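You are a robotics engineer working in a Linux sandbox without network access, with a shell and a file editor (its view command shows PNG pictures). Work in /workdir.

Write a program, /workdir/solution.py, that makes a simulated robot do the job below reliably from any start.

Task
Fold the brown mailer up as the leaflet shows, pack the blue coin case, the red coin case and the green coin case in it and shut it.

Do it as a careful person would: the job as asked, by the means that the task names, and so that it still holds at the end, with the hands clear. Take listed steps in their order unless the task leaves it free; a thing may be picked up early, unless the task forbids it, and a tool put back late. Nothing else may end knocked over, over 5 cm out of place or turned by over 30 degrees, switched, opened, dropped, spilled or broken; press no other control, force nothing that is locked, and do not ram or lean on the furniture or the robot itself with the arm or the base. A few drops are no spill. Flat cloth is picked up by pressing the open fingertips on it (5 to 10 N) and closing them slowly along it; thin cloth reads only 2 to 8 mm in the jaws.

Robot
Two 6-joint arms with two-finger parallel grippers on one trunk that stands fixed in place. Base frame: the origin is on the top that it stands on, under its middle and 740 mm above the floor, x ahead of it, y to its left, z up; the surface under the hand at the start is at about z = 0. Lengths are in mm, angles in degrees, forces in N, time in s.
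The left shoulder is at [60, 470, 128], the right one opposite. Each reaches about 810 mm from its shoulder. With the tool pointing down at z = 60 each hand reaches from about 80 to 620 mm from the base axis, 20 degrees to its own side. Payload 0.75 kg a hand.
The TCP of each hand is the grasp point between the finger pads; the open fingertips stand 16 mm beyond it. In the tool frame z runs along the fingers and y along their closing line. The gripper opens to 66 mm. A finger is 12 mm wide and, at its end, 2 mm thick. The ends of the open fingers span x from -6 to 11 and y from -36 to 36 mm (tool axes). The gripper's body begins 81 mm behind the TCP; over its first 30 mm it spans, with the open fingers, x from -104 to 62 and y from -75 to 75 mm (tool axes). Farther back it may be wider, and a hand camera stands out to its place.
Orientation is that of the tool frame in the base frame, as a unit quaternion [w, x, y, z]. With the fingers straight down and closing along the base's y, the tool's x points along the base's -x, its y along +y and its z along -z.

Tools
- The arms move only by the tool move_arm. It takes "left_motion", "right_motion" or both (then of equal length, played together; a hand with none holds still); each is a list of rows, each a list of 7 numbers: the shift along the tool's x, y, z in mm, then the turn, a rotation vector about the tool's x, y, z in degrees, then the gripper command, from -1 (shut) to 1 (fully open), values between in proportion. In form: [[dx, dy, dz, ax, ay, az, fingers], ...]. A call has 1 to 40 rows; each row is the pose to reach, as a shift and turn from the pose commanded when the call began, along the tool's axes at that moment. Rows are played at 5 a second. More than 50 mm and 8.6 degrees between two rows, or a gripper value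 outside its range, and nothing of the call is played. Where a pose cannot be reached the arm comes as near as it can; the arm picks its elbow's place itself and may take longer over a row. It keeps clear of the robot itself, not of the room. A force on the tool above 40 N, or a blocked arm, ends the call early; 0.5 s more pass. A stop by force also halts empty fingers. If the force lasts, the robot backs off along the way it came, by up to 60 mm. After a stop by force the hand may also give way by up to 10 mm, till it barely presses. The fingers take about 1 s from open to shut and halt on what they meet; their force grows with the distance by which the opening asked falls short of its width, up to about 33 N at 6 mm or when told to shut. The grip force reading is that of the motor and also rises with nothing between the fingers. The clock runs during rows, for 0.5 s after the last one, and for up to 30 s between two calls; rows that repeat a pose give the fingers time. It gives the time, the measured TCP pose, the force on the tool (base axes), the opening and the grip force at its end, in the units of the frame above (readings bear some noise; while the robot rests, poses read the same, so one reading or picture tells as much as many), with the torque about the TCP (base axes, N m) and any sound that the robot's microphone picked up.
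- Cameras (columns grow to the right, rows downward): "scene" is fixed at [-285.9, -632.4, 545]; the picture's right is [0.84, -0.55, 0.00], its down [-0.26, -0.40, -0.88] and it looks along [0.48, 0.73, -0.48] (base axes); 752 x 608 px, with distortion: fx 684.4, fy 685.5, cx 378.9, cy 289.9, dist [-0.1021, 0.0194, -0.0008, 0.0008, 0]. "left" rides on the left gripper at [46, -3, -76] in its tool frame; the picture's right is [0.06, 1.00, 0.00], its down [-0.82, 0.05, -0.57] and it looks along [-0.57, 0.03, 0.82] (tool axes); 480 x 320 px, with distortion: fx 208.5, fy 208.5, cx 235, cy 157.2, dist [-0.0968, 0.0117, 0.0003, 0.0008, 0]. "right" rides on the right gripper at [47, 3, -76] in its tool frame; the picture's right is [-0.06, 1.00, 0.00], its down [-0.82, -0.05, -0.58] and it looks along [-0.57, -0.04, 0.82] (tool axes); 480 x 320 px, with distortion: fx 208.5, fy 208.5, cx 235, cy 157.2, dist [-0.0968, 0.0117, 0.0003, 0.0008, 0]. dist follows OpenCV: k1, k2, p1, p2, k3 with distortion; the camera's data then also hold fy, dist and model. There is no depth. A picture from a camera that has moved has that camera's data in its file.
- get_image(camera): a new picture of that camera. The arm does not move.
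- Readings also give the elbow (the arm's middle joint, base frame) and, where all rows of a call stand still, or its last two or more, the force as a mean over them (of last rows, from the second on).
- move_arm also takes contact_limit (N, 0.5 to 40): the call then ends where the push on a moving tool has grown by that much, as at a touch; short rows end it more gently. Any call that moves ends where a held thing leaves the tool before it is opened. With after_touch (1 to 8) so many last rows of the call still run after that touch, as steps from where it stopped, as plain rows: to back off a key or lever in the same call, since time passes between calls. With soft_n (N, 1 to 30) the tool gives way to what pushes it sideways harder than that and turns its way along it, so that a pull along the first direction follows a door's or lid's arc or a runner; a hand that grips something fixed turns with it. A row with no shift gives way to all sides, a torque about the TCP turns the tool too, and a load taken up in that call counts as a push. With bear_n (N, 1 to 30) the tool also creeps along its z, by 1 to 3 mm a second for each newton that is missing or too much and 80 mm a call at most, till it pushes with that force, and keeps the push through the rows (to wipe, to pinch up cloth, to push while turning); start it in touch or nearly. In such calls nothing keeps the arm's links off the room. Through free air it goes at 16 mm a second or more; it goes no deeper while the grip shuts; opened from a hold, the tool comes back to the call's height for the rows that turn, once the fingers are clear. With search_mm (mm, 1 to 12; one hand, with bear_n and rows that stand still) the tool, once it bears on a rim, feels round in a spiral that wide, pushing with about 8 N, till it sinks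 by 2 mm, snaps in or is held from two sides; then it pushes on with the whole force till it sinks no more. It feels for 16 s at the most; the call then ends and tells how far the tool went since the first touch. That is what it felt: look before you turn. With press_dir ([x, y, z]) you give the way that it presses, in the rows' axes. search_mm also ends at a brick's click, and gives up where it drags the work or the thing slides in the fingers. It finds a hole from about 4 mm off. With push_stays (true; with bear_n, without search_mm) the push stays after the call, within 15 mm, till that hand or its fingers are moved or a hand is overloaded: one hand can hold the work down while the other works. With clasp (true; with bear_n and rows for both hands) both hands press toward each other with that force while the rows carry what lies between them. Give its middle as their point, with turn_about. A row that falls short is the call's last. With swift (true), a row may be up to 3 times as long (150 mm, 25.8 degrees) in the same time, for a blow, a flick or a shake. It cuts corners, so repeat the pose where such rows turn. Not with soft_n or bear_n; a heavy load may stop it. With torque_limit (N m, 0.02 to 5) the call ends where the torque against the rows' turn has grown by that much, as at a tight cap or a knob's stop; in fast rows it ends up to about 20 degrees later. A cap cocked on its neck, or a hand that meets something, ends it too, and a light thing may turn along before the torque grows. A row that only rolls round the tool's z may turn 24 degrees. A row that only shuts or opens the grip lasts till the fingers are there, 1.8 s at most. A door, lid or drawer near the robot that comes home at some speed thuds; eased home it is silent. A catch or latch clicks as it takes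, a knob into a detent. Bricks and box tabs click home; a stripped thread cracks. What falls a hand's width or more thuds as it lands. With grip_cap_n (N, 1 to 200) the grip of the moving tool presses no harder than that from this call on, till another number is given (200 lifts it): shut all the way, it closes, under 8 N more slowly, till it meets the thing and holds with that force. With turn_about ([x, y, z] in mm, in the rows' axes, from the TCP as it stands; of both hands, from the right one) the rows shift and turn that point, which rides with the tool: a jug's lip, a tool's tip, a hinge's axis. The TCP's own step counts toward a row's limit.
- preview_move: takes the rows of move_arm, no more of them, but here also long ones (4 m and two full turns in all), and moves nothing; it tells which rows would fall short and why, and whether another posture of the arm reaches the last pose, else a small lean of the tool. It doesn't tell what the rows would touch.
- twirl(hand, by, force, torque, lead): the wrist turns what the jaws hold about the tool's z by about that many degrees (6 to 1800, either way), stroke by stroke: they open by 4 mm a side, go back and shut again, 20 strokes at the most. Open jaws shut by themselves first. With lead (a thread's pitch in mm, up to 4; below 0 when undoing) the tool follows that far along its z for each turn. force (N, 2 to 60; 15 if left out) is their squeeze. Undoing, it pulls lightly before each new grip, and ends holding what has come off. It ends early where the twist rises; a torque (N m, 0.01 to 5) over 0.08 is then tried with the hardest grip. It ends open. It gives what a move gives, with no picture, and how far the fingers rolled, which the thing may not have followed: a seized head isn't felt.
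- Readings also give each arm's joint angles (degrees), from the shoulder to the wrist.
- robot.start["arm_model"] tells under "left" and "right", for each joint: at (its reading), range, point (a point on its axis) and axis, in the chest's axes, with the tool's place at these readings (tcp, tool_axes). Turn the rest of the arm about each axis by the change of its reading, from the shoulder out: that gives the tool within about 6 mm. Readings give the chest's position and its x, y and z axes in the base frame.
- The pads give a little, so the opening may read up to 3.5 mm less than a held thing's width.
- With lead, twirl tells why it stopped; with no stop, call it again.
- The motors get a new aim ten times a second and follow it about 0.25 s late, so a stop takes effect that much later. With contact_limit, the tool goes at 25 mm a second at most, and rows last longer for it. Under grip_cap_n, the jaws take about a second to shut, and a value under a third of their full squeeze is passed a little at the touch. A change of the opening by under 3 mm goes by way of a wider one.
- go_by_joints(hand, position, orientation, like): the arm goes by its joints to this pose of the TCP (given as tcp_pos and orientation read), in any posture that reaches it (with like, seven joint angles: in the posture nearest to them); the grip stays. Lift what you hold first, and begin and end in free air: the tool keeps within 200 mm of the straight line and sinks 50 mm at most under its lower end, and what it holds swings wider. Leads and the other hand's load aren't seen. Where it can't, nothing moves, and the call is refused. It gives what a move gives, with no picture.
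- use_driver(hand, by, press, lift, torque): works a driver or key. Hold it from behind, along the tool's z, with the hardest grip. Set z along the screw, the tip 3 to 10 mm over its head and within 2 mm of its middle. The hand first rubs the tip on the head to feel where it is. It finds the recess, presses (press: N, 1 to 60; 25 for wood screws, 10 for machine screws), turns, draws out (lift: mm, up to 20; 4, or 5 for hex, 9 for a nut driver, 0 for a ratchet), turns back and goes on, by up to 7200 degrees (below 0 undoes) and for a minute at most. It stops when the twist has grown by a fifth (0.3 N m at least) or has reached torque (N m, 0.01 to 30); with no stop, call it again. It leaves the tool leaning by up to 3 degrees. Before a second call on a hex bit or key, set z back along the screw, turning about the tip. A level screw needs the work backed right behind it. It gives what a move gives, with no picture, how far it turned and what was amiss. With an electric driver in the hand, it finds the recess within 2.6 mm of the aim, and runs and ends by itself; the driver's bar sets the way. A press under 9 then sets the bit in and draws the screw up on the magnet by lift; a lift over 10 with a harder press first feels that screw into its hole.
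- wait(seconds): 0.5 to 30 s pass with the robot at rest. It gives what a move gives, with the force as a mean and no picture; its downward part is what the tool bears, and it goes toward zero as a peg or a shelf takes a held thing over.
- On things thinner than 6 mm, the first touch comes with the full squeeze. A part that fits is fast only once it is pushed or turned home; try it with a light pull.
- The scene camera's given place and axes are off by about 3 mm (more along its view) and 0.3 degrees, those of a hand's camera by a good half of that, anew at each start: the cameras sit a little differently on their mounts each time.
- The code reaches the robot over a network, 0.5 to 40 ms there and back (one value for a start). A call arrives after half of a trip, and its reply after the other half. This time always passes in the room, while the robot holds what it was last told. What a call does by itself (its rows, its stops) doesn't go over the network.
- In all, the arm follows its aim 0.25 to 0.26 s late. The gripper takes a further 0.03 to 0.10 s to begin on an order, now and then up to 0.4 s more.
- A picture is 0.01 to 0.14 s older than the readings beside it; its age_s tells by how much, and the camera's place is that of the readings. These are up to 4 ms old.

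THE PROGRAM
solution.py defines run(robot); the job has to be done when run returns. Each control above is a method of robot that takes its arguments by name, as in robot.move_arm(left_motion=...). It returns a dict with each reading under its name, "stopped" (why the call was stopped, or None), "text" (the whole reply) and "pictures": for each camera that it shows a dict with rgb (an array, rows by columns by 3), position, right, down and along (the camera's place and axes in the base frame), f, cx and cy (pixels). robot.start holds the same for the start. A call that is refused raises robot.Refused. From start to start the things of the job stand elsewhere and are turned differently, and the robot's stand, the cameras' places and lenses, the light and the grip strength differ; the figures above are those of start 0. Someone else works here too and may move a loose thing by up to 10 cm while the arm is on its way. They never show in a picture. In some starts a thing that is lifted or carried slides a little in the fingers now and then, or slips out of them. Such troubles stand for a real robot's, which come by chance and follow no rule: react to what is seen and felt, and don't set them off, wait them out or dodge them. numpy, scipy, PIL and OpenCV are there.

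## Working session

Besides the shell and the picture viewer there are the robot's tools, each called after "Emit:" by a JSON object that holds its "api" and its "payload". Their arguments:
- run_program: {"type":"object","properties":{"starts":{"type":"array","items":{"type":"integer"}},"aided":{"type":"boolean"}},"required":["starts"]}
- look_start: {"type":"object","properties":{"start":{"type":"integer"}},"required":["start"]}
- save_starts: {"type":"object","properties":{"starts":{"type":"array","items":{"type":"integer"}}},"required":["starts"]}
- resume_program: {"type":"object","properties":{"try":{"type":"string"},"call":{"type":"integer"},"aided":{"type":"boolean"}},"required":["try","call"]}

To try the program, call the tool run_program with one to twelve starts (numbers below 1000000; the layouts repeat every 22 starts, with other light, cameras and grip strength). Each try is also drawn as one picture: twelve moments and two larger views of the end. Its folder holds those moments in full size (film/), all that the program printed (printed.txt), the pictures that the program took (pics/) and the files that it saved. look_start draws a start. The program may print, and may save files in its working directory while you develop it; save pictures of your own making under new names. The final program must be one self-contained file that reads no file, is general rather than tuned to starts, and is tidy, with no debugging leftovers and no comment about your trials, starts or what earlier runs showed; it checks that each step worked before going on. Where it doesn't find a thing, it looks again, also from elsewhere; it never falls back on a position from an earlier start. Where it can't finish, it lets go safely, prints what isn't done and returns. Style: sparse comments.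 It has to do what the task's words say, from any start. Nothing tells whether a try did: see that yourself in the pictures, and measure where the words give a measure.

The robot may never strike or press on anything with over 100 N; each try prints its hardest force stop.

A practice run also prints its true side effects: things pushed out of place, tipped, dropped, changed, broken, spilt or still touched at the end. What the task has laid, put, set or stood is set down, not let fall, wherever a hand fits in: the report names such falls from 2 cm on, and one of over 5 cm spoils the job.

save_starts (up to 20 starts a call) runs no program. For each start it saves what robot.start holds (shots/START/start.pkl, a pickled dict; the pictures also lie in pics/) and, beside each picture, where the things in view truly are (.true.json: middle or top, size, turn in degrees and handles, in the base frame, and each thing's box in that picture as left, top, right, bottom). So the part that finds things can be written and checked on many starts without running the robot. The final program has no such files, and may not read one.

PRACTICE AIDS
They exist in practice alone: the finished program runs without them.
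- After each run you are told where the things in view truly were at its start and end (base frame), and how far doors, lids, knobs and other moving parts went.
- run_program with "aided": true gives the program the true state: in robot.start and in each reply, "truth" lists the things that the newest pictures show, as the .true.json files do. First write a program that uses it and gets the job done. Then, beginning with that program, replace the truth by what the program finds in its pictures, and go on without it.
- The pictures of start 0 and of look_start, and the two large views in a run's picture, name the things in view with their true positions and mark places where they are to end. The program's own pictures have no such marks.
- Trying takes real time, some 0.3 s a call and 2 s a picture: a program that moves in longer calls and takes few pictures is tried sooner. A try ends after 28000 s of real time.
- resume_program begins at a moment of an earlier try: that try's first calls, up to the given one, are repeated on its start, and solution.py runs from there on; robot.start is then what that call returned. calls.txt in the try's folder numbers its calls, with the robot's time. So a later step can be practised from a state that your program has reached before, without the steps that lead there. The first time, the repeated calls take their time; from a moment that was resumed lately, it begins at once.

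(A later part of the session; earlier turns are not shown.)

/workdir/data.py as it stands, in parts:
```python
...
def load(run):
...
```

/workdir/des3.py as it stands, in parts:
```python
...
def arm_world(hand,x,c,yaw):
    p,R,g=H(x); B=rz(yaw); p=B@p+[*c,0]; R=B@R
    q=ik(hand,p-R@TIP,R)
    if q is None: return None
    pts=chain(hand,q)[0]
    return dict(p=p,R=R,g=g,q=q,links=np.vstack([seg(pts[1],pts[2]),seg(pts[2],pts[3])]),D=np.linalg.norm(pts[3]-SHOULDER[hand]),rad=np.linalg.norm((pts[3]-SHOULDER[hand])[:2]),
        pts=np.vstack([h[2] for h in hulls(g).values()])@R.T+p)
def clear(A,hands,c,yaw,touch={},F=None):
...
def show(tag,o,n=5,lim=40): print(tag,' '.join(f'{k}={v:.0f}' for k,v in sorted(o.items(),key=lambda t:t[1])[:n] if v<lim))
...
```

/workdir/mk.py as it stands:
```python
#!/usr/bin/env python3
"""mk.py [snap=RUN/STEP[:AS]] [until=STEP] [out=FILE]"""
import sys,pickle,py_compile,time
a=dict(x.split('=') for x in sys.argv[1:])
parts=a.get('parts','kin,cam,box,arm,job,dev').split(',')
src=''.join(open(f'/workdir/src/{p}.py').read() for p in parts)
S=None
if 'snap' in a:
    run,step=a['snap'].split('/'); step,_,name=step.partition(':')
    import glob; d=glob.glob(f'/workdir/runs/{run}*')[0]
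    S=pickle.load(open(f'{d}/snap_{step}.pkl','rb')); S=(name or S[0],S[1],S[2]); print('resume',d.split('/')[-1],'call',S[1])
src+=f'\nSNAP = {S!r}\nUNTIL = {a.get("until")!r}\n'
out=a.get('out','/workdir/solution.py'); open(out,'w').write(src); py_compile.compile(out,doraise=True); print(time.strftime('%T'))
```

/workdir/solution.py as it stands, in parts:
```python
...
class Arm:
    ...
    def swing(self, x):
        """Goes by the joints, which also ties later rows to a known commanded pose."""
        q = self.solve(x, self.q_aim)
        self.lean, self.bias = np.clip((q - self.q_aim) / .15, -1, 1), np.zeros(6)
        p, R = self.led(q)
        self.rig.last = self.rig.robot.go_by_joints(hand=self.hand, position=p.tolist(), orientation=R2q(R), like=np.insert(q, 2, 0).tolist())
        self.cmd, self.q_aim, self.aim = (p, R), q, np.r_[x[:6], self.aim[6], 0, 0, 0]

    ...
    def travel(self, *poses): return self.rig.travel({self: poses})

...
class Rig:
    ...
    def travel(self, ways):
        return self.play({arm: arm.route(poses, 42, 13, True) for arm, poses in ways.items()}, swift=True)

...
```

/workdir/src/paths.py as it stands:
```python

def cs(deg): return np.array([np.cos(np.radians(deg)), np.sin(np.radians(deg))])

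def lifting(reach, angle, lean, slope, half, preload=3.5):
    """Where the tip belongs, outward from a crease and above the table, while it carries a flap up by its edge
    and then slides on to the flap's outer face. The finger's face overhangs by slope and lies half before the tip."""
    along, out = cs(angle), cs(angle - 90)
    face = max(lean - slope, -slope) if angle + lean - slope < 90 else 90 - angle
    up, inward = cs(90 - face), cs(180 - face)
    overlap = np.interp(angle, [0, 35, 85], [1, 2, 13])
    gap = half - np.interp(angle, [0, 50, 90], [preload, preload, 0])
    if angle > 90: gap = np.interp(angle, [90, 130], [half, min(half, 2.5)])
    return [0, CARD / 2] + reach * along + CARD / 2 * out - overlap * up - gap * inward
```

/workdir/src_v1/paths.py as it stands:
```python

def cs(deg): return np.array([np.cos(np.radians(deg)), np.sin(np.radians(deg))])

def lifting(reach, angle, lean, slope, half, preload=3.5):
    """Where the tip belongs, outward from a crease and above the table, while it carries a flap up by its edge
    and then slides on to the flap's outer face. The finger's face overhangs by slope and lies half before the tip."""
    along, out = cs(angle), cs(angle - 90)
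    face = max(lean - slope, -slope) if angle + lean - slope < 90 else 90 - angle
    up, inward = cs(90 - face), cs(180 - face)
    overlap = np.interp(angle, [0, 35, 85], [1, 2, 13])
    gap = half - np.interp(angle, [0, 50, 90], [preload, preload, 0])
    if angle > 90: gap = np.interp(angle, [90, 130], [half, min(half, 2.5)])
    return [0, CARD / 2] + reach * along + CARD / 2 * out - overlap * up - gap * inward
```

```bash
cd /workdir && cat des3.py | head -120; python3 - <<'E'
import pickle,json,glob,numpy as np
for n in range(20):
    s=pickle.load(open(f'shots/{n}/start.pkl','rb')); T={}
    for f in glob.glob(f'shots/{n}/**/*.true.json',recursive=True):
        d=json.load(open(f)); d=d if isinstance(d,list) else d.get('things',d)
        for t in d: T[t['name']]=t
    m=T['brown mailer']
    print(n,s['left_tcp_pos'],s['right_tcp_pos'],m['centre'],(m['yaw']+270)%360-180,[ (c[0],T[c+' coin case']['centre'],T[c+' coin case'].get('yaw')) for c in('blue','red','green') if c+' coin case' in T])
print(list(T))
E
```

```text
from geo import *
exec(open('src/paths.py').read())
from des2 import H, sheet
def nm(n): return n if isinstance(n,str) else n[0]+'RL'[n[1]>0]
def seg(a,b,n=14): return a+(b-a)*np.linspace(0,1,n)[:,None]
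def arm_world(hand,x,c,yaw):
    p,R,g=H(x); B=rz(yaw); p=B@p+[*c,0]; R=B@R
    q=ik(hand,p-R@TIP,R)
    if q is None: return None
    pts=chain(hand,q)[0]
    return dict(p=p,R=R,g=g,q=q,links=np.vstack([seg(pts[1],pts[2]),seg(pts[2],pts[3])]),D=np.linalg.norm(pts[3]-SHOULDER[hand]),rad=np.linalg.norm((pts[3]-SHOULDER[hand])[:2]),
        pts=np.vstack([h[2] for h in hulls(g).values()])@R.T+p)
def clear(A,hands,c,yaw,touch={},F=None):
    F=F or fold(A); o={}; W={}
    for h,x in hands.items():
        w=W[h]=arm_world(h,x,c,yaw); k=h[0].upper()
        if w is None: o[k+':reach']=-50; continue
        o[k+':reach']=(604-w['D'])*1.0; o[k+':near']=(w['rad']-135)*.6
        o[k+':lim']=min((w['q']-LIMITS[:,0]).min(),(LIMITS[:,1]-w['q']).min())*2
        P=w['pts']; r=np.hypot(P[:,0],P[:,1])
        o[k+':pole']=min((r-np.where(P[:,2]<70,52,23)).min(),np.hypot(*w['links'][:,:2].T).min()-23-32)
        for hh,S in SHOULDER.items():
            r=np.hypot(*(P[:,:2]-S[:2]).T); o[k+':base'+hh[0]]=np.where(P[:,2]<200,r-np.where(P[:,2]<40,125,105),99).min()
        o[k+':table']=to_table(*H(x))[0]
        T=np.array([[415,y,z] for y in (363,394,425,456) for z in (20,50,70,84)]); o[k+':tubes']=dist(T,w['p'],w['R'],w['g'])[0]-14
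        T=np.array([[350,y,7] for y in (363,394,425)]); o[k+':caps']=dist(T,w['p'],w['R'],w['g'])[0]-18
        p,R,g=H(x)
        for n,(Q,t) in F.items():
            X=CL[n]@Q.T+t
            if X[:,2].max()<4: continue
            d,part=dist(X,p,R,g,above=touch.get((h,n),0))
            if (h,n) in touch and part.startswith('f'): d+=10
            if d<60: o[f'{k}:{nm(n)}/{part}']=d-1.5
    for n,(Q,t) in F.items():
        X=(CL[n]@Q.T+t)@rz(yaw).T+[*c,0]; X=X[X[:,2]>20]
        if len(X): o['card:'+nm(n)+'/base']=np.hypot(*(X[:,:2]-[60,470]).T).min()-105; o['card:'+nm(n)+'/pole']=np.hypot(*X[:,:2].T).min()-45
    if len(W)==2 and all(W.values()):
        d,k=hand_hand(H(hands['left']),H(hands['right'])); o['hands/'+k]=d
        a,b=W['left'],W['right']
        o['links']=min(dist(a['links'],b['p'],b['R'],b['g'])[0]-32,dist(b['links'],a['p'],a['R'],a['g'])[0]-32,np.linalg.norm(a['links'][:,None]-b['links'],axis=2).min()-64)
    return o
def show(tag,o,n=5,lim=40): print(tag,' '.join(f'{k}={v:.0f}' for k,v in sorted(o.items(),key=lambda t:t[1])[:n] if v<lim))
def optimise(make,x0,sig,c,yaw,it=150,cap=30,seed=0,lo=None,hi=None):
    rng=np.random.default_rng(seed); x0=np.array(x0,float); sig=np.array(sig,float)
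    def sc(x):
        v=np.array([min(v,cap) for A,hands,touch in make(x) for v in clear(A,hands,c,yaw,touch).values()])
        return -np.log(np.exp(-v[v<cap]/5).sum()+1e-9)*5-.3*(((x-x0)/(sig+1e-9))**2).mean()
    x=x0; b=sc(x)
    for i in range(it):
        y=x+sig*rng.normal(size=len(x))*(rng.random(len(x))<.45)*(1-.75*i/it)
        if lo is not None: y=np.clip(y,lo,hi)
        s=sc(y)
        if s>b: x,b=y,s
    print('best',x.round(),round(b,1))
    for A,hands,touch in make(x): show('  '+str({nm(k):round(v) for k,v in A.items()}),clear(A,hands,c,yaw,touch))
    return x
0 [341.1, 95.7, 207.0] [353.5, -223.6, 236.0] [119.0, 211.0, 2.0] 21.0 [('b', [59.0, -206.0, 12.0], -114.0), ('r', [135.0, -245.0, 12.0], -122.0), ('g', [211.0, -283.0, 12.0], -111.0)]
1 [339.8, 101.2, 207.3] [374.3, -186.7, 207.8] [56.0, 194.0, 2.0] -18.0 [('b', [169.0, -271.0, 12.0], 46.0), ('r', [111.0, -208.0, 12.0], 38.0), ('g', [54.0, -146.0, 12.0], 49.0)]
2 [337.3, 344.4, 270.3] [289.1, -12.2, 205.7] [107.0, 254.0, 2.0] 26.0 [('b', [60.0, -152.0, 12.0], -82.0), ('r', [145.0, -145.0, 12.0], -90.0), ('g', [230.0, -137.0, 12.0], -79.0)]
3 [335.7, 112.1, 206.6] [313.7, -164.9, 244.2] [122.0, 155.0, 2.0] 11.0 [('b', [20.0, -146.0, 12.0], -98.0), ('r', [104.0, -162.0, 12.0], -106.0), ('g', [187.0, -178.0, 12.0], -95.0)]
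4 [282.1, 214.6, 327.9] [344.4, -82.2, 206.7] [29.0, 206.0, 2.0] 11.0 [('b', [146.0, -70.0, 12.0], -160.0), ('r', [171.0, -151.0, 12.0], -168.0), ('g', [197.0, -232.0, 12.0], -157.0)]
5 [373.0, 321.2, 262.5] [353.6, -21.5, 206.7] [126.0, 250.0, 2.0] 4.0 [('b', [68.0, -147.0, 12.0], -85.0), ('r', [153.0, -144.0, 12.0], -93.0), ('g', [238.0, -141.0, 12.0], -82.0)]
6 [341.4, 94.3, 207.1] [316.3, -161.1, 231.4] [57.0, 178.0, 2.0] 15.0 [('b', [63.0, -183.0, 12.0], -89.0), ('r', [148.0, -186.0, 12.0], -97.0), ('g', [233.0, -189.0, 12.0], -86.0)]
7 [290.0, 10.2, 205.7] [334.8, -251.0, 209.1] [127.0, 150.0, 2.0] 5.0 [('b', [214.0, -195.0, 12.0], 118.0), ('r', [137.0, -232.0, 12.0], 110.0), ('g', [60.0, -268.0, 12.0], 121.0)]
8 [333.2, 121.8, 238.3] [292.0, -200.7, 270.9] [64.0, 169.0, 2.0] -19.0 [('b', [147.0, -106.0, 12.0], -176.0), ('r', [148.0, -191.0, 12.0], 176.0), ('g', [149.0, -276.0, 12.0], -173.0)]
9 [307.7, 175.6, 263.7] [342.6, -87.8, 206.6] [106.0, 166.0, 2.0] 15.0 [('b', [59.0, -151.0, 12.0], -88.0), ('r', [144.0, -153.0, 12.0], -96.0), ('g', [229.0, -154.0, 12.0], -85.0)]
10 [404.1, 248.1, 207.8] [337.4, -106.9, 206.9] [60.0, 206.0, 2.0] 28.0 [('b', [221.0, -246.0, 12.0], 7.0), ('r', [215.0, -161.0, 12.0], -1.0), ('g', [209.0, -76.0, 12.0], 10.0)]
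11 [341.8, 93.6, 245.7] [306.4, -177.6, 294.3] [106.0, 201.0, 2.0] -8.0 [('b', [196.0, -172.0, 12.0], 132.0), ('r', [129.0, -225.0, 12.0], 124.0), ('g', [63.0, -278.0, 12.0], 135.0)]
12 [414.1, 417.8, 240.1] [290.0, 11.4, 205.1] [90.0, 258.0, 2.0] 26.0 [('b', [56.0, -153.0, 12.0], -89.0), ('g', [226.0, -160.0, 12.0], -86.0)]
13 [347.4, 69.1, 228.8] [331.3, -255.4, 275.2] [93.0, 196.0, 2.0] 17.0 [('b', [211.0, -319.0, 12.0], 55.0), ('r', [144.0, -266.0, 12.0], 47.0), ('g', [78.0, -213.0, 12.0], 58.0)]
14 [313.1, 411.6, 257.3] [395.9, -470.0, 204.6] [58.0, 242.0, 2.0] 36.0 [('b', [213.0, -137.0, 12.0], 98.0), ('r', [128.0, -144.0, 12.0], 90.0), ('g', [44.0, -151.0, 12.0], 101.0)]
15 [353.4, 32.4, 208.7] [287.4, -207.3, 284.4] [59.0, 179.0, 2.0] -11.0 [('b', [59.0, -228.0, 12.0], -98.0), ('r', [142.0, -244.0, 12.0], -106.0), ('g', [226.0, -259.0, 12.0], -95.0)]
16 [342.2, 91.9, 206.7] [351.0, -227.7, 252.2] [129.0, 183.0, 2.0] -9.0 [('b', [196.0, -314.0, 12.0], 24.0), ('r', [166.0, -235.0, 12.0], 16.0), ('g', [135.0, -155.0, 12.0], 27.0)]
17 [289.8, -2.3, 205.6] [277.2, -221.3, 321.6] [136.0, 144.0, 2.0] -14.0 [('b', [247.0, -248.0, 12.0], 97.0), ('r', [162.0, -253.0, 12.0], 89.0), ('g', [78.0, -258.0, 12.0], 100.0)]
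18 [298.9, 292.5, 307.6] [354.3, -21.9, 197.0] [63.0, 230.0, 2.0] -13.0 [('b', [149.0, -64.0, 12.0], -153.0), ('r', [183.0, -141.0, 12.0], -161.0), ('g', [218.0, -219.0, 12.0], -150.0)]
19 [346.7, 72.7, 206.4] [327.0, -261.2, 269.7] [86.0, 197.0, 2.0] 4.0 [('b', [205.0, -269.0, 12.0], 69.0), ('r', [127.0, -235.0, 12.0], 61.0), ('g', [50.0, -200.0, 12.0], 72.0)]
['brown mailer', 'blue coin case', 'brown mailer inside', 'red coin case', 'green coin case', 'red cloth', 'brown mailer right lid wing', 'brown mailer tuck flap', 'brown mailer lid', 'brown mailer right back ear', 'leaflet', 'brown tray', 'brown mailer back wall', 'brown mailer right wall top', 'brown mailer right outer wall', 'brown mailer left lid wing']
```

```bash
cd /workdir && cat > src/e8.py <<'E'

import pickle
def run(robot):
    rig = Rig(robot); L, R = rig.left, rig.right; out = []
    def shot(tag, *names):
        for c in names:
            r = robot.get_image(camera=c)
            out.append(dict(tag=tag, cam=c, pic=r['pictures'][c], read={k: v for k, v in rig.last.items() if k not in ('pictures', 'truth')}, truth=r.get('truth')))
    try:
        R.swing(np.array([200, -190, 230, 0, -18, -5, 66.])); shot('F', 'right')
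        L.swing(np.array([90, 240, 250, 90, 0, -20, 66.])); shot('A', 'left', 'scene')
        L.travel(np.array([120, 200, 220, 165, 12, 0, 66., 0, 0, 0])); shot('B', 'left')
        L.travel(np.array([110, 220, 240, 90, 0, 0, 66., 0, 0, 0]), np.array([130, 200, 200, 10, -18, 5, 66., 0, 0, 0])); shot('C', 'left')
        L.travel(np.array([230, 330, 260, 60, 0, 0, 66., 0, 0, 0]))
        R.travel(np.array([230, -60, 200, 10, -10, -15, 66., 0, 0, 0]), np.array([150, 110, 170, 20, -12, -28, 66., 0, 0, 0])); shot('D', 'right')
        R.travel(np.array([220, 60, 190, -60, 0, -20, 66., 0, 0, 0]), np.array([170, 110, 170, -160, 20, -25, 66., 0, 0, 0])); shot('E', 'right')
        R.travel(np.array([230, -60, 200, -120, 0, -10, 66., 0, 0, 0]), np.array([150, -200, 200, -70, -5, 15, 66., 0, 0, 0])); shot('G', 'right')
    except Exception as e: print('ERR', repr(e))
    pickle.dump(out, open('survey.pkl', 'wb'))
E
cp solution.py sol_aided_v1.py; ./mk.py parts=kin,cam,box,arm,e8 && python3 - <<'E'
import os; os.chdir('/workdir')
from des3 import *
for h,x in [('right',[200,-190,230,0,-18,-5,66]),('left',[90,240,250,90,0,-20,66]),('left',[120,200,220,165,12,0,66]),('left',[130,200,200,10,-18,5,66]),('right',[150,110,170,20,-12,-28,66]),('right',[170,110,170,-160,20,-25,66]),('right',[150,-200,200,-70,-5,15,66])]:
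    w=arm_world(h,x,(0,0),0); show(f'{h} {x} {w and w["q"].round()}',clear({},{h:x},(0,0),0),lim=80)
E
```

```text
03:09:09
right [200, -190, 230, 0, -18, -5, 66] [  75.  -17.  107.  -16.   81. -104.] 
left [90, 240, 250, 90, 0, -20, 66] [ 84. -10.  96.  -2. 113.  -6.] L:lim=25 L:pole=61
left [120, 200, 220, 165, 12, 0, 66] [ 68. -13. 104.  11.  94.  54.] L:lim=64
left [130, 200, 200, 10, -18, 5, 66] [ 90. -20. 115. -18.  80. -78.] L:near=70
right [150, 110, 170, 20, -12, -28, 66] [  85.   25.   69.  -11.   58. -112.] R:pole=-6 R:reach=72
right [170, 110, 170, -160, 20, -25, 66] [70. 36. 51. 28. 77. 47.] R:reach=33 R:lim=68
right [150, -200, 200, -70, -5, 15, 66] [ 78.  -4.  99.  -8.  99. -32.] R:lim=54 R:pole=65
```

```bash
cd /workdir && sed -i 's/\[150, 110, 170, 20, -12, -28/[200, 110, 170, 10, -12, -28/' src/e8.py && ./mk.py parts=kin,cam,box,arm,e8 && python3 - <<'E'
import os; os.chdir('/workdir')
from des3 import *
for h,x in [('right',[200,110,170,10,-12,-28,66])]:
    w=arm_world(h,x,(0,0),0); show(f'{h} {x} {w and w["q"].round()}',clear({},{h:x},(0,0),0),lim=80)
E
```

```text
03:09:20
right [200, 110, 170, 10, -12, -28, 66] [  79.   27.   66.   -7.   58. -109.] R:pole=41 R:reach=65
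```

Emit:
{"api": "run_program", "payload": {"starts": [0,1,2,3,4,8,9,10,12,13,14,17], "aided": true}}

```text
start 0: the program ran to its end; ended at 21 s after 16 calls; force stops 0; side effects: none; picture: runs/050_start0/film.png
truly, at the start (base frame, mm): brown mailer middle [119.0, 211.0, 2.0], turned -69.0 degrees; blue coin case middle [59.0, -206.0, 12.0], turned -114.0 degrees; brown mailer inside top [123.0, 212.0, 3.0], turned -69.0 degrees; red coin case middle [135.0, -245.0, 12.0], turned -122.0 degrees; green coin case middle [211.0, -283.0, 12.0], turned -111.0 degrees; red cloth middle [431.0, 130.0, 10.0], its own corners [[387.0, 323.0, 1.0], [374.0, -62.0, 1.0], [503.0, -63.0, 1.0], [478.0, 325.0, 2.0]], 41% lying open; brown mailer right lid wing middle [313.0, 176.0, 2.0], turned to -0.0 degrees (shut 90.0, open 0.0); brown mailer right back ear middle [238.0, 135.0, 2.0], turned to -0.0 degrees (shut 90.0, open 0.0); brown tray middle [460.0, -230.0, 15.0], turned -90.0 degrees; brown mailer right inner wall middle [187.0, 37.0, 2.0], turned to 0.0 degrees (shut 90.0, open 0.0); brown mailer right wall top middle [176.0, 67.0, 2.0], turned to 0.0 degrees (shut 90.0, open 0.0); brown mailer right outer wall middle [164.0, 97.0, 2.0], turned to -0.0 degrees (shut 90.0, open 0.0); brown mailer lid middle [275.0, 272.0, 2.0], turned to 0.3 degrees (shut 90.0, open 0.0); brown mailer tuck flap middle [349.0, 301.0, 3.0], turned to 0.0 degrees (shut 90.0, open 0.0); brown mailer back wall middle [198.0, 242.0, 2.0], turned to 0.1 degrees (shut 90.0, open 0.0); leaflet middle [628.0, 140.0, 133.0], turned -90.0 degrees
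truly, at the end (base frame, mm): brown mailer middle [119.0, 211.0, 2.0], turned -69.0 degrees; blue coin case middle [59.0, -206.0, 12.0], turned -114.0 degrees; brown mailer inside top [123.0, 212.0, 3.0], turned -69.0 degrees; red coin case middle [135.0, -245.0, 12.0], turned -122.0 degrees; green coin case middle [211.0, -283.0, 12.0], turned -111.0 degrees; grey goods tray middle [135.0, -245.0, 6.0], turned -117.0 degrees; brown mailer left lid wing middle [238.0, 368.0, 2.0], turned to -0.0 degrees (shut 90.0, open 0.0); brown mailer lid middle [275.0, 272.0, 2.0], turned to 0.3 degrees (shut 90.0, open 0.0); brown mailer left back ear middle [155.0, 348.0, 2.0], turned to -0.0 degrees (shut 90.0, open 0.0); brown mailer back wall middle [198.0, 242.0, 2.0], turned to 0.1 degrees (shut 90.0, open 0.0); brown mailer tuck flap middle [349.0, 301.0, 3.0], turned to 0.0 degrees (shut 90.0, open 0.0); white push cap middle [350.0, 413.0, 7.0], turned 90.0 degrees; full nickel tube middle [415.0, 413.0, 42.0], turned 90.0 degrees; brown mailer right inner wall middle [187.0, 37.0, 2.0], turned to 0.0 degrees (shut 90.0, open 0.0); brown mailer left outer wall middle [74.0, 325.0, 2.0], turned to -0.0 degrees (shut 90.0, open 0.0); brown mailer right lid wing middle [313.0, 176.0, 2.0], turned to -0.0 degrees (shut 90.0, open 0.0)
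truly, parts that move: brown mailer right lid wing turns from 90 (shut) to 0 (open) degrees: -0 at the start, -0 to -0 on the way, -0 at the end; brown mailer right back ear turns from 90 (shut) to 0 (open) degrees: -0 at the start, -0 to -0 on the way, -0 at the end; brown mailer right inner wall turns from 90 (shut) to 0 (open) degrees: 0 at the start, 0 to 0 on the way, 0 at the end; brown mailer right wall top turns from 90 (shut) to 0 (open) degrees: 0 at the start, 0 to 0 on the way, 0 at the end; brown mailer right outer wall turns from 90 (shut) to 0 (open) degrees: -0 at the start, -0 to -0 on the way, -0 at the end; brown mailer lid turns from 90 (shut) to 0 (open) degrees: 0.3 at the start, 0.3 to 0.3 on the way, 0.3 at the end; brown mailer tuck flap turns from 90 (shut) to 0 (open) degrees: 0 at the start, 0 to 0 on the way, 0 at the end; brown mailer back wall turns from 90 (shut) to 0 (open) degrees: 0.1 at the start, 0.1 to 0.1 on the way, 0.1 at the end

start 1: the program ran to its end; ended at 21 s after 16 calls; force stops 0; side effects: none; picture: runs/050_start1/film.png
truly, at the start (base frame, mm): brown mailer middle [56.0, 194.0, 2.0], turned -108.0 degrees; blue coin case middle [169.0, -271.0, 12.0], turned 46.0 degrees; red coin case middle [111.0, -208.0, 12.0], turned 38.0 degrees; green coin case middle [54.0, -146.0, 12.0], turned 49.0 degrees; brown mailer tuck flap middle [290.0, 117.0, 2.0], turned to -0.0 degrees (shut 90.0, open 0.0); brown tray middle [460.0, -180.0, 15.0], turned -90.0 degrees; red cloth middle [432.0, 180.0, 10.0], its own corners [[387.0, 373.0, 1.0], [374.0, -13.0, 1.0], [503.0, -13.0, 1.0], [478.0, 375.0, 2.0]], 41% lying open; brown mailer lid middle [215.0, 142.0, 2.0], turned to -0.0 degrees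 (shut 90.0, open 0.0); brown mailer left lid wing middle [248.0, 240.0, 2.0], turned to 0.0 degrees (shut 90.0, open 0.0); brown mailer right lid wing middle [184.0, 43.0, 2.0], turned to 0.0 degrees (shut 90.0, open 0.0); ring light middle [465.0, -430.0, 126.0], turned -90.0 degrees; brown mailer back wall middle [136.0, 168.0, 2.0], turned to -0.0 degrees (shut 90.0, open 0.0); leaflet middle [631.0, 162.0, 133.0], turned -88.0 degrees; brown mailer left back ear middle [170.0, 277.0, 2.0], turned to 0.0 degrees (shut 90.0, open 0.0); yellow plug middle [248.0, -406.0, 6.0], turned 0.0 degrees; brown mailer right back ear middle [99.0, 59.0, 2.0], turned to 0.0 degrees (shut 90.0, open 0.0)
truly, at the end (base frame, mm): brown mailer middle [56.0, 194.0, 2.0], turned -108.0 degrees; blue coin case middle [169.0, -271.0, 12.0], turned 46.0 degrees; brown mailer inside top [60.0, 193.0, 3.0], turned -108.0 degrees; red coin case middle [111.0, -208.0, 12.0], turned 38.0 degrees; green coin case middle [54.0, -146.0, 12.0], turned 49.0 degrees; grey goods tray middle [111.0, -208.0, 6.0], turned 43.0 degrees; brown mailer left back ear middle [170.0, 277.0, 2.0], turned to 0.0 degrees (shut 90.0, open 0.0); brown mailer left lid wing middle [248.0, 240.0, 2.0], turned to 0.0 degrees (shut 90.0, open 0.0); brown mailer left inner wall middle [114.0, 371.0, 2.0], turned to 0.0 degrees (shut 90.0, open 0.0); brown mailer left wall top middle [104.0, 341.0, 2.0], turned to 0.0 degrees (shut 90.0, open 0.0); yellow plug middle [248.0, -406.0, 6.0], turned 0.0 degrees; brown mailer left outer wall middle [94.0, 310.0, 2.0], turned to -0.0 degrees (shut 90.0, open 0.0); white push cap middle [350.0, 462.0, 7.0], turned 90.0 degrees; full nickel tube middle [415.0, 462.0,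 42.0], turned 90.0 degrees; brown mailer right lid wing middle [184.0, 43.0, 2.0], turned to 0.0 degrees (shut 90.0, open 0.0); brown mailer back wall middle [136.0, 168.0, 2.0], turned to -0.0 degrees (shut 90.0, open 0.0)
truly, parts that move: brown mailer tuck flap turns from 90 (shut) to 0 (open) degrees: -0 at the start, -0 to -0 on the way, -0 at the end; brown mailer lid turns from 90 (shut) to 0 (open) degrees: -0 at the start, -0 to -0 on the way, -0 at the end; brown mailer left lid wing turns from 90 (shut) to 0 (open) degrees: 0 at the start, 0 to 0 on the way, 0 at the end; brown mailer right lid wing turns from 90 (shut) to 0 (open) degrees: 0 at the start, 0 to 0 on the way, 0 at the end; brown mailer back wall turns from 90 (shut) to 0 (open) degrees: -0 at the start, -0 to -0 on the way, -0 at the end; brown mailer left back ear turns from 90 (shut) to 0 (open) degrees: 0 at the start, 0 to 0 on the way, 0 at the end; brown mailer right back ear turns from 90 (shut) to 0 (open) degrees: 0 at the start, 0 to 0 on the way, 0 at the end; brown mailer left outer wall turns from 90 (shut) to 0 (open) degrees: -0 at the start, -0 to -0 on the way, -0 at the end

start 2: the program ran to its end; ended at 22 s after 16 calls; force stops 0; side effects: none; picture: runs/050_start2/film.png
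truly, at the start (base frame, mm): brown mailer middle [107.0, 254.0, 2.0], turned -64.0 degrees; blue coin case middle [60.0, -152.0, 12.0], turned -82.0 degrees; brown mailer inside top [111.0, 256.0, 3.0], turned -64.0 degrees; red coin case middle [145.0, -145.0, 12.0], turned -90.0 degrees; green coin case middle [230.0, -137.0, 12.0], turned -79.0 degrees; brown mailer right inner wall middle [189.0, 86.0, 2.0], turned to 0.0 degrees (shut 90.0, open 0.0); brown mailer right wall top middle [175.0, 114.0, 2.0], turned to 0.0 degrees (shut 90.0, open 0.0); brown mailer tuck flap middle [329.0, 361.0, 2.0], turned to -0.0 degrees (shut 90.0, open 0.0); brown mailer lid middle [258.0, 327.0, 2.0], turned to -0.0 degrees (shut 90.0, open 0.0); grey goods tray middle [145.0, -145.0, 6.0], turned -85.0 degrees; brown mailer right outer wall middle [161.0, 144.0, 2.0], turned to -0.0 degrees (shut 90.0, open 0.0); brown mailer right back ear middle [232.0, 187.0, 2.0], turned to 0.0 degrees (shut 90.0, open 0.0); brown tray middle [460.0, -130.0, 15.0], turned -90.0 degrees; brown mailer right lid wing middle [304.0, 234.0, 2.0], turned to 0.0 degrees (shut 90.0, open 0.0); full nickel tube middle [415.0, 512.0, 42.0], turned 90.0 degrees; red cloth middle [432.0, 230.0, 10.0], its own corners [[387.0, 423.0, 1.0], [374.0, 37.0, 1.0], [503.0, 37.0, 1.0], [478.0, 425.0, 2.0]], 41% lying open
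truly, at the end (base frame, mm): brown mailer middle [107.0, 254.0, 2.0], turned -64.0 degrees; blue coin case middle [60.0, -152.0, 12.0], turned -82.0 degrees; brown mailer inside top [111.0, 256.0, 3.0], turned -64.0 degrees; red coin case middle [145.0, -145.0, 12.0], turned -90.0 degrees; green coin case middle [230.0, -137.0, 12.0], turned -79.0 degrees; grey goods tray middle [145.0, -145.0, 6.0], turned -85.0 degrees; yellow plug middle [202.0, -356.0, 6.0], turned 0.0 degrees; brown mailer lid middle [258.0, 327.0, 2.0], turned to -0.0 degrees (shut 90.0, open 0.0); yellow plug middle [248.0, -356.0, 6.0], turned 0.0 degrees; brown mailer back wall middle [183.0, 291.0, 2.0], turned to -0.0 degrees (shut 90.0, open 0.0); brown mailer left lid wing middle [213.0, 420.0, 2.0], turned to 0.0 degrees (shut 90.0, open 0.0); brown mailer tuck flap middle [329.0, 361.0, 2.0], turned to -0.0 degrees (shut 90.0, open 0.0); brown mailer left back ear middle [132.0, 393.0, 2.0], turned to 0.0 degrees (shut 90.0, open 0.0); brown mailer right lid wing middle [304.0, 234.0, 2.0], turned to 0.0 degrees (shut 90.0, open 0.0); brown mailer right back ear middle [232.0, 187.0, 2.0], turned to 0.0 degrees (shut 90.0, open 0.0); brown mailer left outer wall middle [54.0, 364.0, 2.0], turned to -0.0 degrees (shut 90.0, open 0.0)
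truly, parts that move: brown mailer right inner wall turns from 90 (shut) to 0 (open) degrees: 0 at the start, 0 to 0 on the way, 0 at the end; brown mailer right wall top turns from 90 (shut) to 0 (open) degrees: 0 at the start, 0 to 0 on the way, 0 at the end; brown mailer tuck flap turns from 90 (shut) to 0 (open) degrees: -0 at the start, -0 to -0 on the way, -0 at the end; brown mailer lid turns from 90 (shut) to 0 (open) degrees: -0 at the start, -0 to -0 on the way, -0 at the end; brown mailer right outer wall turns from 90 (shut) to 0 (open) degrees: -0 at the start, -0 to -0 on the way, -0 at the end; brown mailer right back ear turns from 90 (shut) to 0 (open) degrees: 0 at the start, 0 to 0 on the way, 0 at the end; brown mailer right lid wing turns from 90 (shut) to 0 (open) degrees: 0 at the start, 0 to 0 on the way, 0 at the end; brown mailer left lid wing turns from 90 (shut) to 0 (open) degrees: 0 at the start, 0 to 0 on the way, 0 at the end

start 3: the program ran to its end; ended at 21 s after 16 calls; force stops 0; side effects: none; picture: runs/050_start3/film.png
truly, at the start (base frame, mm): brown mailer middle [122.0, 155.0, 2.0], turned -79.0 degrees; blue coin case middle [20.0, -146.0, 12.0], turned -98.0 degrees; brown mailer inside top [126.0, 156.0, 3.0], turned -79.0 degrees; red coin case middle [104.0, -162.0, 12.0], turned -106.0 degrees; green coin case middle [187.0, -178.0, 12.0], turned -95.0 degrees; brown mailer right lid wing middle [308.0, 87.0, 2.0], turned to -0.0 degrees (shut 90.0, open 0.0); red cloth middle [430.0, 131.0, 10.0], its own corners [[372.0, 320.0, 1.0], [375.0, -61.0, 1.0], [502.0, -63.0, 1.0], [478.0, 325.0, 2.0]], 42% lying open; brown mailer lid middle [287.0, 188.0, 2.0], turned to 0.6 degrees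 (shut 90.0, open 0.0); brown mailer tuck flap middle [364.0, 204.0, 3.0], turned to 0.2 degrees (shut 90.0, open 0.0); brown mailer right back ear middle [227.0, 59.0, 2.0], turned to 0.0 degrees (shut 90.0, open 0.0); brown mailer back wall middle [205.0, 172.0, 2.0], turned to -0.0 degrees (shut 90.0, open 0.0); brown mailer left lid wing middle [267.0, 289.0, 2.0], turned to -0.0 degrees (shut 90.0, open 0.0); brown tray middle [460.0, -230.0, 15.0], turned -90.0 degrees; brown mailer right outer wall middle [147.0, 35.0, 2.0], turned to 0.2 degrees (shut 90.0, open 0.0); brown mailer right wall top middle [153.0, 3.0, 2.0], turned to -0.0 degrees (shut 90.0, open 0.0); brown mailer right inner wall middle [160.0, -28.0, 2.0], turned to -0.0 degrees (shut 90.0, open 0.0)
truly, at the end (base frame, mm): brown mailer middle [122.0, 155.0, 2.0], turned -79.0 degrees; blue coin case middle [20.0, -146.0, 12.0], turned -98.0 degrees; brown mailer inside top [126.0, 156.0, 3.0], turned -79.0 degrees; red coin case middle [104.0, -162.0, 12.0], turned -106.0 degrees; green coin case middle [187.0, -178.0, 12.0], turned -95.0 degrees; grey goods tray middle [104.0, -162.0, 6.0], turned -101.0 degrees; brown mailer right inner wall middle [160.0, -28.0, 2.0], turned to -0.0 degrees (shut 90.0, open 0.0); brown mailer left lid wing middle [267.0, 289.0, 2.0], turned to -0.0 degrees (shut 90.0, open 0.0); brown mailer left back ear middle [181.0, 283.0, 2.0], turned to 0.0 degrees (shut 90.0, open 0.0); brown mailer right wall top middle [153.0, 3.0, 2.0], turned to -0.0 degrees (shut 90.0, open 0.0); white push cap middle [350.0, 413.0, 7.0], turned 90.0 degrees; full nickel tube middle [415.0, 413.0, 42.0], turned 90.0 degrees; brown mailer left wall top middle [92.0, 307.0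, 2.0], turned to -0.0 degrees (shut 90.0, open 0.0); brown mailer right outer wall middle [147.0, 35.0, 2.0], turned to 0.2 degrees (shut 90.0, open 0.0); brown mailer left outer wall middle [98.0, 275.0, 2.0], turned to 0.1 degrees (shut 90.0, open 0.0); brown mailer left inner wall middle [85.0, 338.0, 2.0], turned to -0.0 degrees (shut 90.0, open 0.0)
truly, parts that move: brown mailer right lid wing turns from 90 (shut) to 0 (open) degrees: -0 at the start, -0 to -0 on the way, -0 at the end; brown mailer lid turns from 90 (shut) to 0 (open) degrees: 0.6 at the start, 0.6 to 0.6 on the way, 0.6 at the end; brown mailer tuck flap turns from 90 (shut) to 0 (open) degrees: 0.2 at the start, 0.2 to 0.2 on the way, 0.2 at the end; brown mailer right back ear turns from 90 (shut) to 0 (open) degrees: 0 at the start, 0 to 0 on the way, 0 at the end; brown mailer back wall turns from 90 (shut) to 0 (open) degrees: -0 at the start, -0 to -0 on the way, -0 at the end; brown mailer left lid wing turns from 90 (shut) to 0 (open) degrees: -0 at the start, -0 to -0 on the way, -0 at the end; brown mailer right outer wall turns from 90 (shut) to 0 (open) degrees: 0.2 at the start, 0.2 to 0.2 on the way, 0.2 at the end; brown mailer right wall top turns from 90 (shut) to 0 (open) degrees: -0 at the start, -0 to -0 on the way, -0 at the end

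start 4: the program ran to its end; ended at 21 s after 16 calls; force stops 0; side effects: none; picture: runs/050_start4/film.png
truly, at the start (base frame, mm): brown mailer middle [29.0, 206.0, 2.0], turned -79.0 degrees; blue coin case middle [146.0, -70.0, 12.0], turned -160.0 degrees; brown mailer inside top [33.0, 207.0, 3.0], turned -79.0 degrees; red coin case middle [171.0, -151.0, 12.0], turned -168.0 degrees; green coin case middle [197.0, -232.0, 12.0], turned -157.0 degrees; brown tray middle [460.0, -130.0, 15.0], turned -90.0 degrees; grey goods tray middle [171.0, -151.0, 6.0], turned -163.0 degrees; brown mailer right lid wing middle [215.0, 139.0, 2.0], turned to 0.0 degrees (shut 90.0, open 0.0); brown mailer tuck flap middle [271.0, 255.0, 2.0], turned to -0.0 degrees (shut 90.0, open 0.0); brown mailer lid middle [193.0, 240.0, 2.0], turned to -0.0 degrees (shut 90.0, open 0.0); brown mailer right back ear middle [133.0, 111.0, 2.0], turned to 0.0 degrees (shut 90.0, open 0.0); red cloth middle [432.0, 230.0, 10.0], its own corners [[387.0, 423.0, 1.0], [374.0, 38.0, 1.0], [503.0, 37.0, 1.0], [478.0, 425.0, 2.0]], 41% lying open; yellow plug middle [248.0, -356.0, 6.0], turned 0.0 degrees; ring light middle [465.0, -380.0, 126.0], turned -90.0 degrees; brown mailer right inner wall middle [66.0, 23.0, 2.0], turned to 0.0 degrees (shut 90.0, open 0.0); brown mailer left lid wing middle [174.0, 341.0, 2.0], turned to 0.0 degrees (shut 90.0, open 0.0)
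truly, at the end (base frame, mm): brown mailer middle [29.0, 206.0, 2.0], turned -79.0 degrees; blue coin case middle [146.0, -70.0, 12.0], turned -160.0 degrees; brown mailer inside top [33.0, 207.0, 3.0], turned -79.0 degrees; red coin case middle [171.0, -151.0, 12.0], turned -168.0 degrees; green coin case middle [197.0, -232.0, 12.0], turned -157.0 degrees; grey goods tray middle [171.0, -151.0, 6.0], turned -163.0 degrees; yellow plug middle [202.0, -356.0, 6.0], turned 0.0 degrees; yellow plug middle [248.0, -356.0, 6.0], turned 0.0 degrees; brown mailer left lid wing middle [174.0, 341.0, 2.0], turned to 0.0 degrees (shut 90.0, open 0.0); brown mailer tuck flap middle [271.0, 255.0, 2.0], turned to -0.0 degrees (shut 90.0, open 0.0); brown mailer lid middle [193.0, 240.0, 2.0], turned to -0.0 degrees (shut 90.0, open 0.0); brown mailer right inner wall middle [66.0, 23.0, 2.0], turned to 0.0 degrees (shut 90.0, open 0.0); brown mailer left back ear middle [88.0, 335.0, 2.0], turned to 0.0 degrees (shut 90.0, open 0.0); brown mailer back wall middle [112.0, 223.0, 2.0], turned to -0.0 degrees (shut 90.0, open 0.0); brown mailer right lid wing middle [215.0, 139.0, 2.0], turned to 0.0 degrees (shut 90.0, open 0.0); brown mailer right wall top middle [60.0, 55.0, 2.0], turned to 0.0 degrees (shut 90.0, open 0.0)
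truly, parts that move: brown mailer right lid wing turns from 90 (shut) to 0 (open) degrees: 0 at the start, 0 to 0 on the way, 0 at the end; brown mailer tuck flap turns from 90 (shut) to 0 (open) degrees: -0 at the start, -0 to -0 on the way, -0 at the end; brown mailer lid turns from 90 (shut) to 0 (open) degrees: -0 at the start, -0 to -0 on the way, -0 at the end; brown mailer right back ear turns from 90 (shut) to 0 (open) degrees: 0 at the start, 0 to 0 on the way, 0 at the end; brown mailer right inner wall turns from 90 (shut) to 0 (open) degrees: 0 at the start, 0 to 0 on the way, 0 at the end; brown mailer left lid wing turns from 90 (shut) to 0 (open) degrees: 0 at the start, 0 to 0 on the way, 0 at the end; brown mailer right wall top turns from 90 (shut) to 0 (open) degrees: 0 at the start, 0 to 0 on the way, 0 at the end; brown mailer back wall turns from 90 (shut) to 0 (open) degrees: -0 at the start, -0 to -0 on the way, -0 at the end

start 8: the program ran to its end; ended at 21 s after 16 calls; force stops 0; side effects: none; picture: runs/050_start8/film.png
truly, at the start (base frame, mm): brown mailer middle [64.0, 169.0, 2.0], turned -109.0 degrees; blue coin case middle [147.0, -106.0, 12.0], turned -176.0 degrees; brown mailer inside top [67.0, 168.0, 3.0], turned -109.0 degrees; red coin case middle [148.0, -191.0, 12.0], turned 176.0 degrees; green coin case middle [149.0, -276.0, 12.0], turned -173.0 degrees; brown mailer tuck flap middle [298.0, 91.0, 2.0], turned to -0.0 degrees (shut 90.0, open 0.0); red cloth middle [432.0, 180.0, 10.0], its own corners [[387.0, 373.0, 1.0], [374.0, -12.0, 1.0], [503.0, -13.0, 1.0], [478.0, 375.0, 2.0]], 41% lying open; brown mailer lid middle [222.0, 116.0, 2.0], turned to -0.0 degrees (shut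 90.0, open 0.0); brown mailer left lid wing middle [256.0, 214.0, 2.0], turned to 0.0 degrees (shut 90.0, open 0.0); brown mailer right lid wing middle [190.0, 18.0, 2.0], turned to 0.0 degrees (shut 90.0, open 0.0); brown mailer back wall middle [144.0, 142.0, 2.0], turned to -0.0 degrees (shut 90.0, open 0.0); grey goods tray middle [148.0, -191.0, 6.0], turned -179.0 degrees; brown mailer left back ear middle [179.0, 251.0, 2.0], turned to 0.0 degrees (shut 90.0, open 0.0); brown tray middle [460.0, -180.0, 15.0], turned -90.0 degrees; leaflet middle [620.0, 178.0, 133.0], turned -92.0 degrees; yellow plug middle [248.0, -406.0, 6.0], turned 0.0 degrees
truly, at the end (base frame, mm): brown mailer middle [64.0, 169.0, 2.0], turned -109.0 degrees; blue coin case middle [147.0, -106.0, 12.0], turned -176.0 degrees; brown mailer inside top [67.0, 168.0, 3.0], turned -109.0 degrees; red coin case middle [148.0, -191.0, 12.0], turned 176.0 degrees; green coin case middle [149.0, -276.0, 12.0], turned -173.0 degrees; grey goods tray middle [148.0, -191.0, 6.0], turned -179.0 degrees; brown mailer left back ear middle [179.0, 251.0, 2.0], turned to 0.0 degrees (shut 90.0, open 0.0); brown mailer left inner wall middle [123.0, 346.0, 2.0], turned to 0.0 degrees (shut 90.0, open 0.0); brown mailer left lid wing middle [256.0, 214.0, 2.0], turned to 0.0 degrees (shut 90.0, open 0.0); brown mailer left wall top middle [113.0, 316.0, 2.0], turned to 0.0 degrees (shut 90.0, open 0.0); yellow plug middle [202.0, -406.0, 6.0], turned 0.0 degrees; brown mailer right lid wing middle [190.0, 18.0, 2.0], turned to 0.0 degrees (shut 90.0, open 0.0); brown mailer left outer wall middle [103.0, 285.0, 2.0], turned to -0.0 degrees (shut 90.0, open 0.0); yellow plug middle [248.0, -406.0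, 6.0], turned 0.0 degrees; brown mailer right back ear middle [106.0, 34.0, 2.0], turned to 0.0 degrees (shut 90.0, open 0.0); brown mailer right inner wall middle [4.0, -8.0, 2.0], turned to 0.0 degrees (shut 90.0, open 0.0)
truly, parts that move: brown mailer tuck flap turns from 90 (shut) to 0 (open) degrees: -0 at the start, -0 to -0 on the way, -0 at the end; brown mailer lid turns from 90 (shut) to 0 (open) degrees: -0 at the start, -0 to -0 on the way, -0 at the end; brown mailer left lid wing turns from 90 (shut) to 0 (open) degrees: 0 at the start, 0 to 0 on the way, 0 at the end; brown mailer right lid wing turns from 90 (shut) to 0 (open) degrees: 0 at the start, 0 to 0 on the way, 0 at the end; brown mailer back wall turns from 90 (shut) to 0 (open) degrees: -0 at the start, -0 to -0 on the way, -0 at the end; brown mailer left back ear turns from 90 (shut) to 0 (open) degrees: 0 at the start, 0 to 0 on the way, 0 at the end; brown mailer left outer wall turns from 90 (shut) to 0 (open) degrees: -0 at the start, -0 to -0 on the way, -0 at the end; brown mailer left wall top turns from 90 (shut) to 0 (open) degrees: 0 at the start, 0 to 0 on the way, 0 at the end

start 9: the program ran to its end; ended at 21 s after 16 calls; force stops 0; side effects: none; picture: runs/050_start9/film.png
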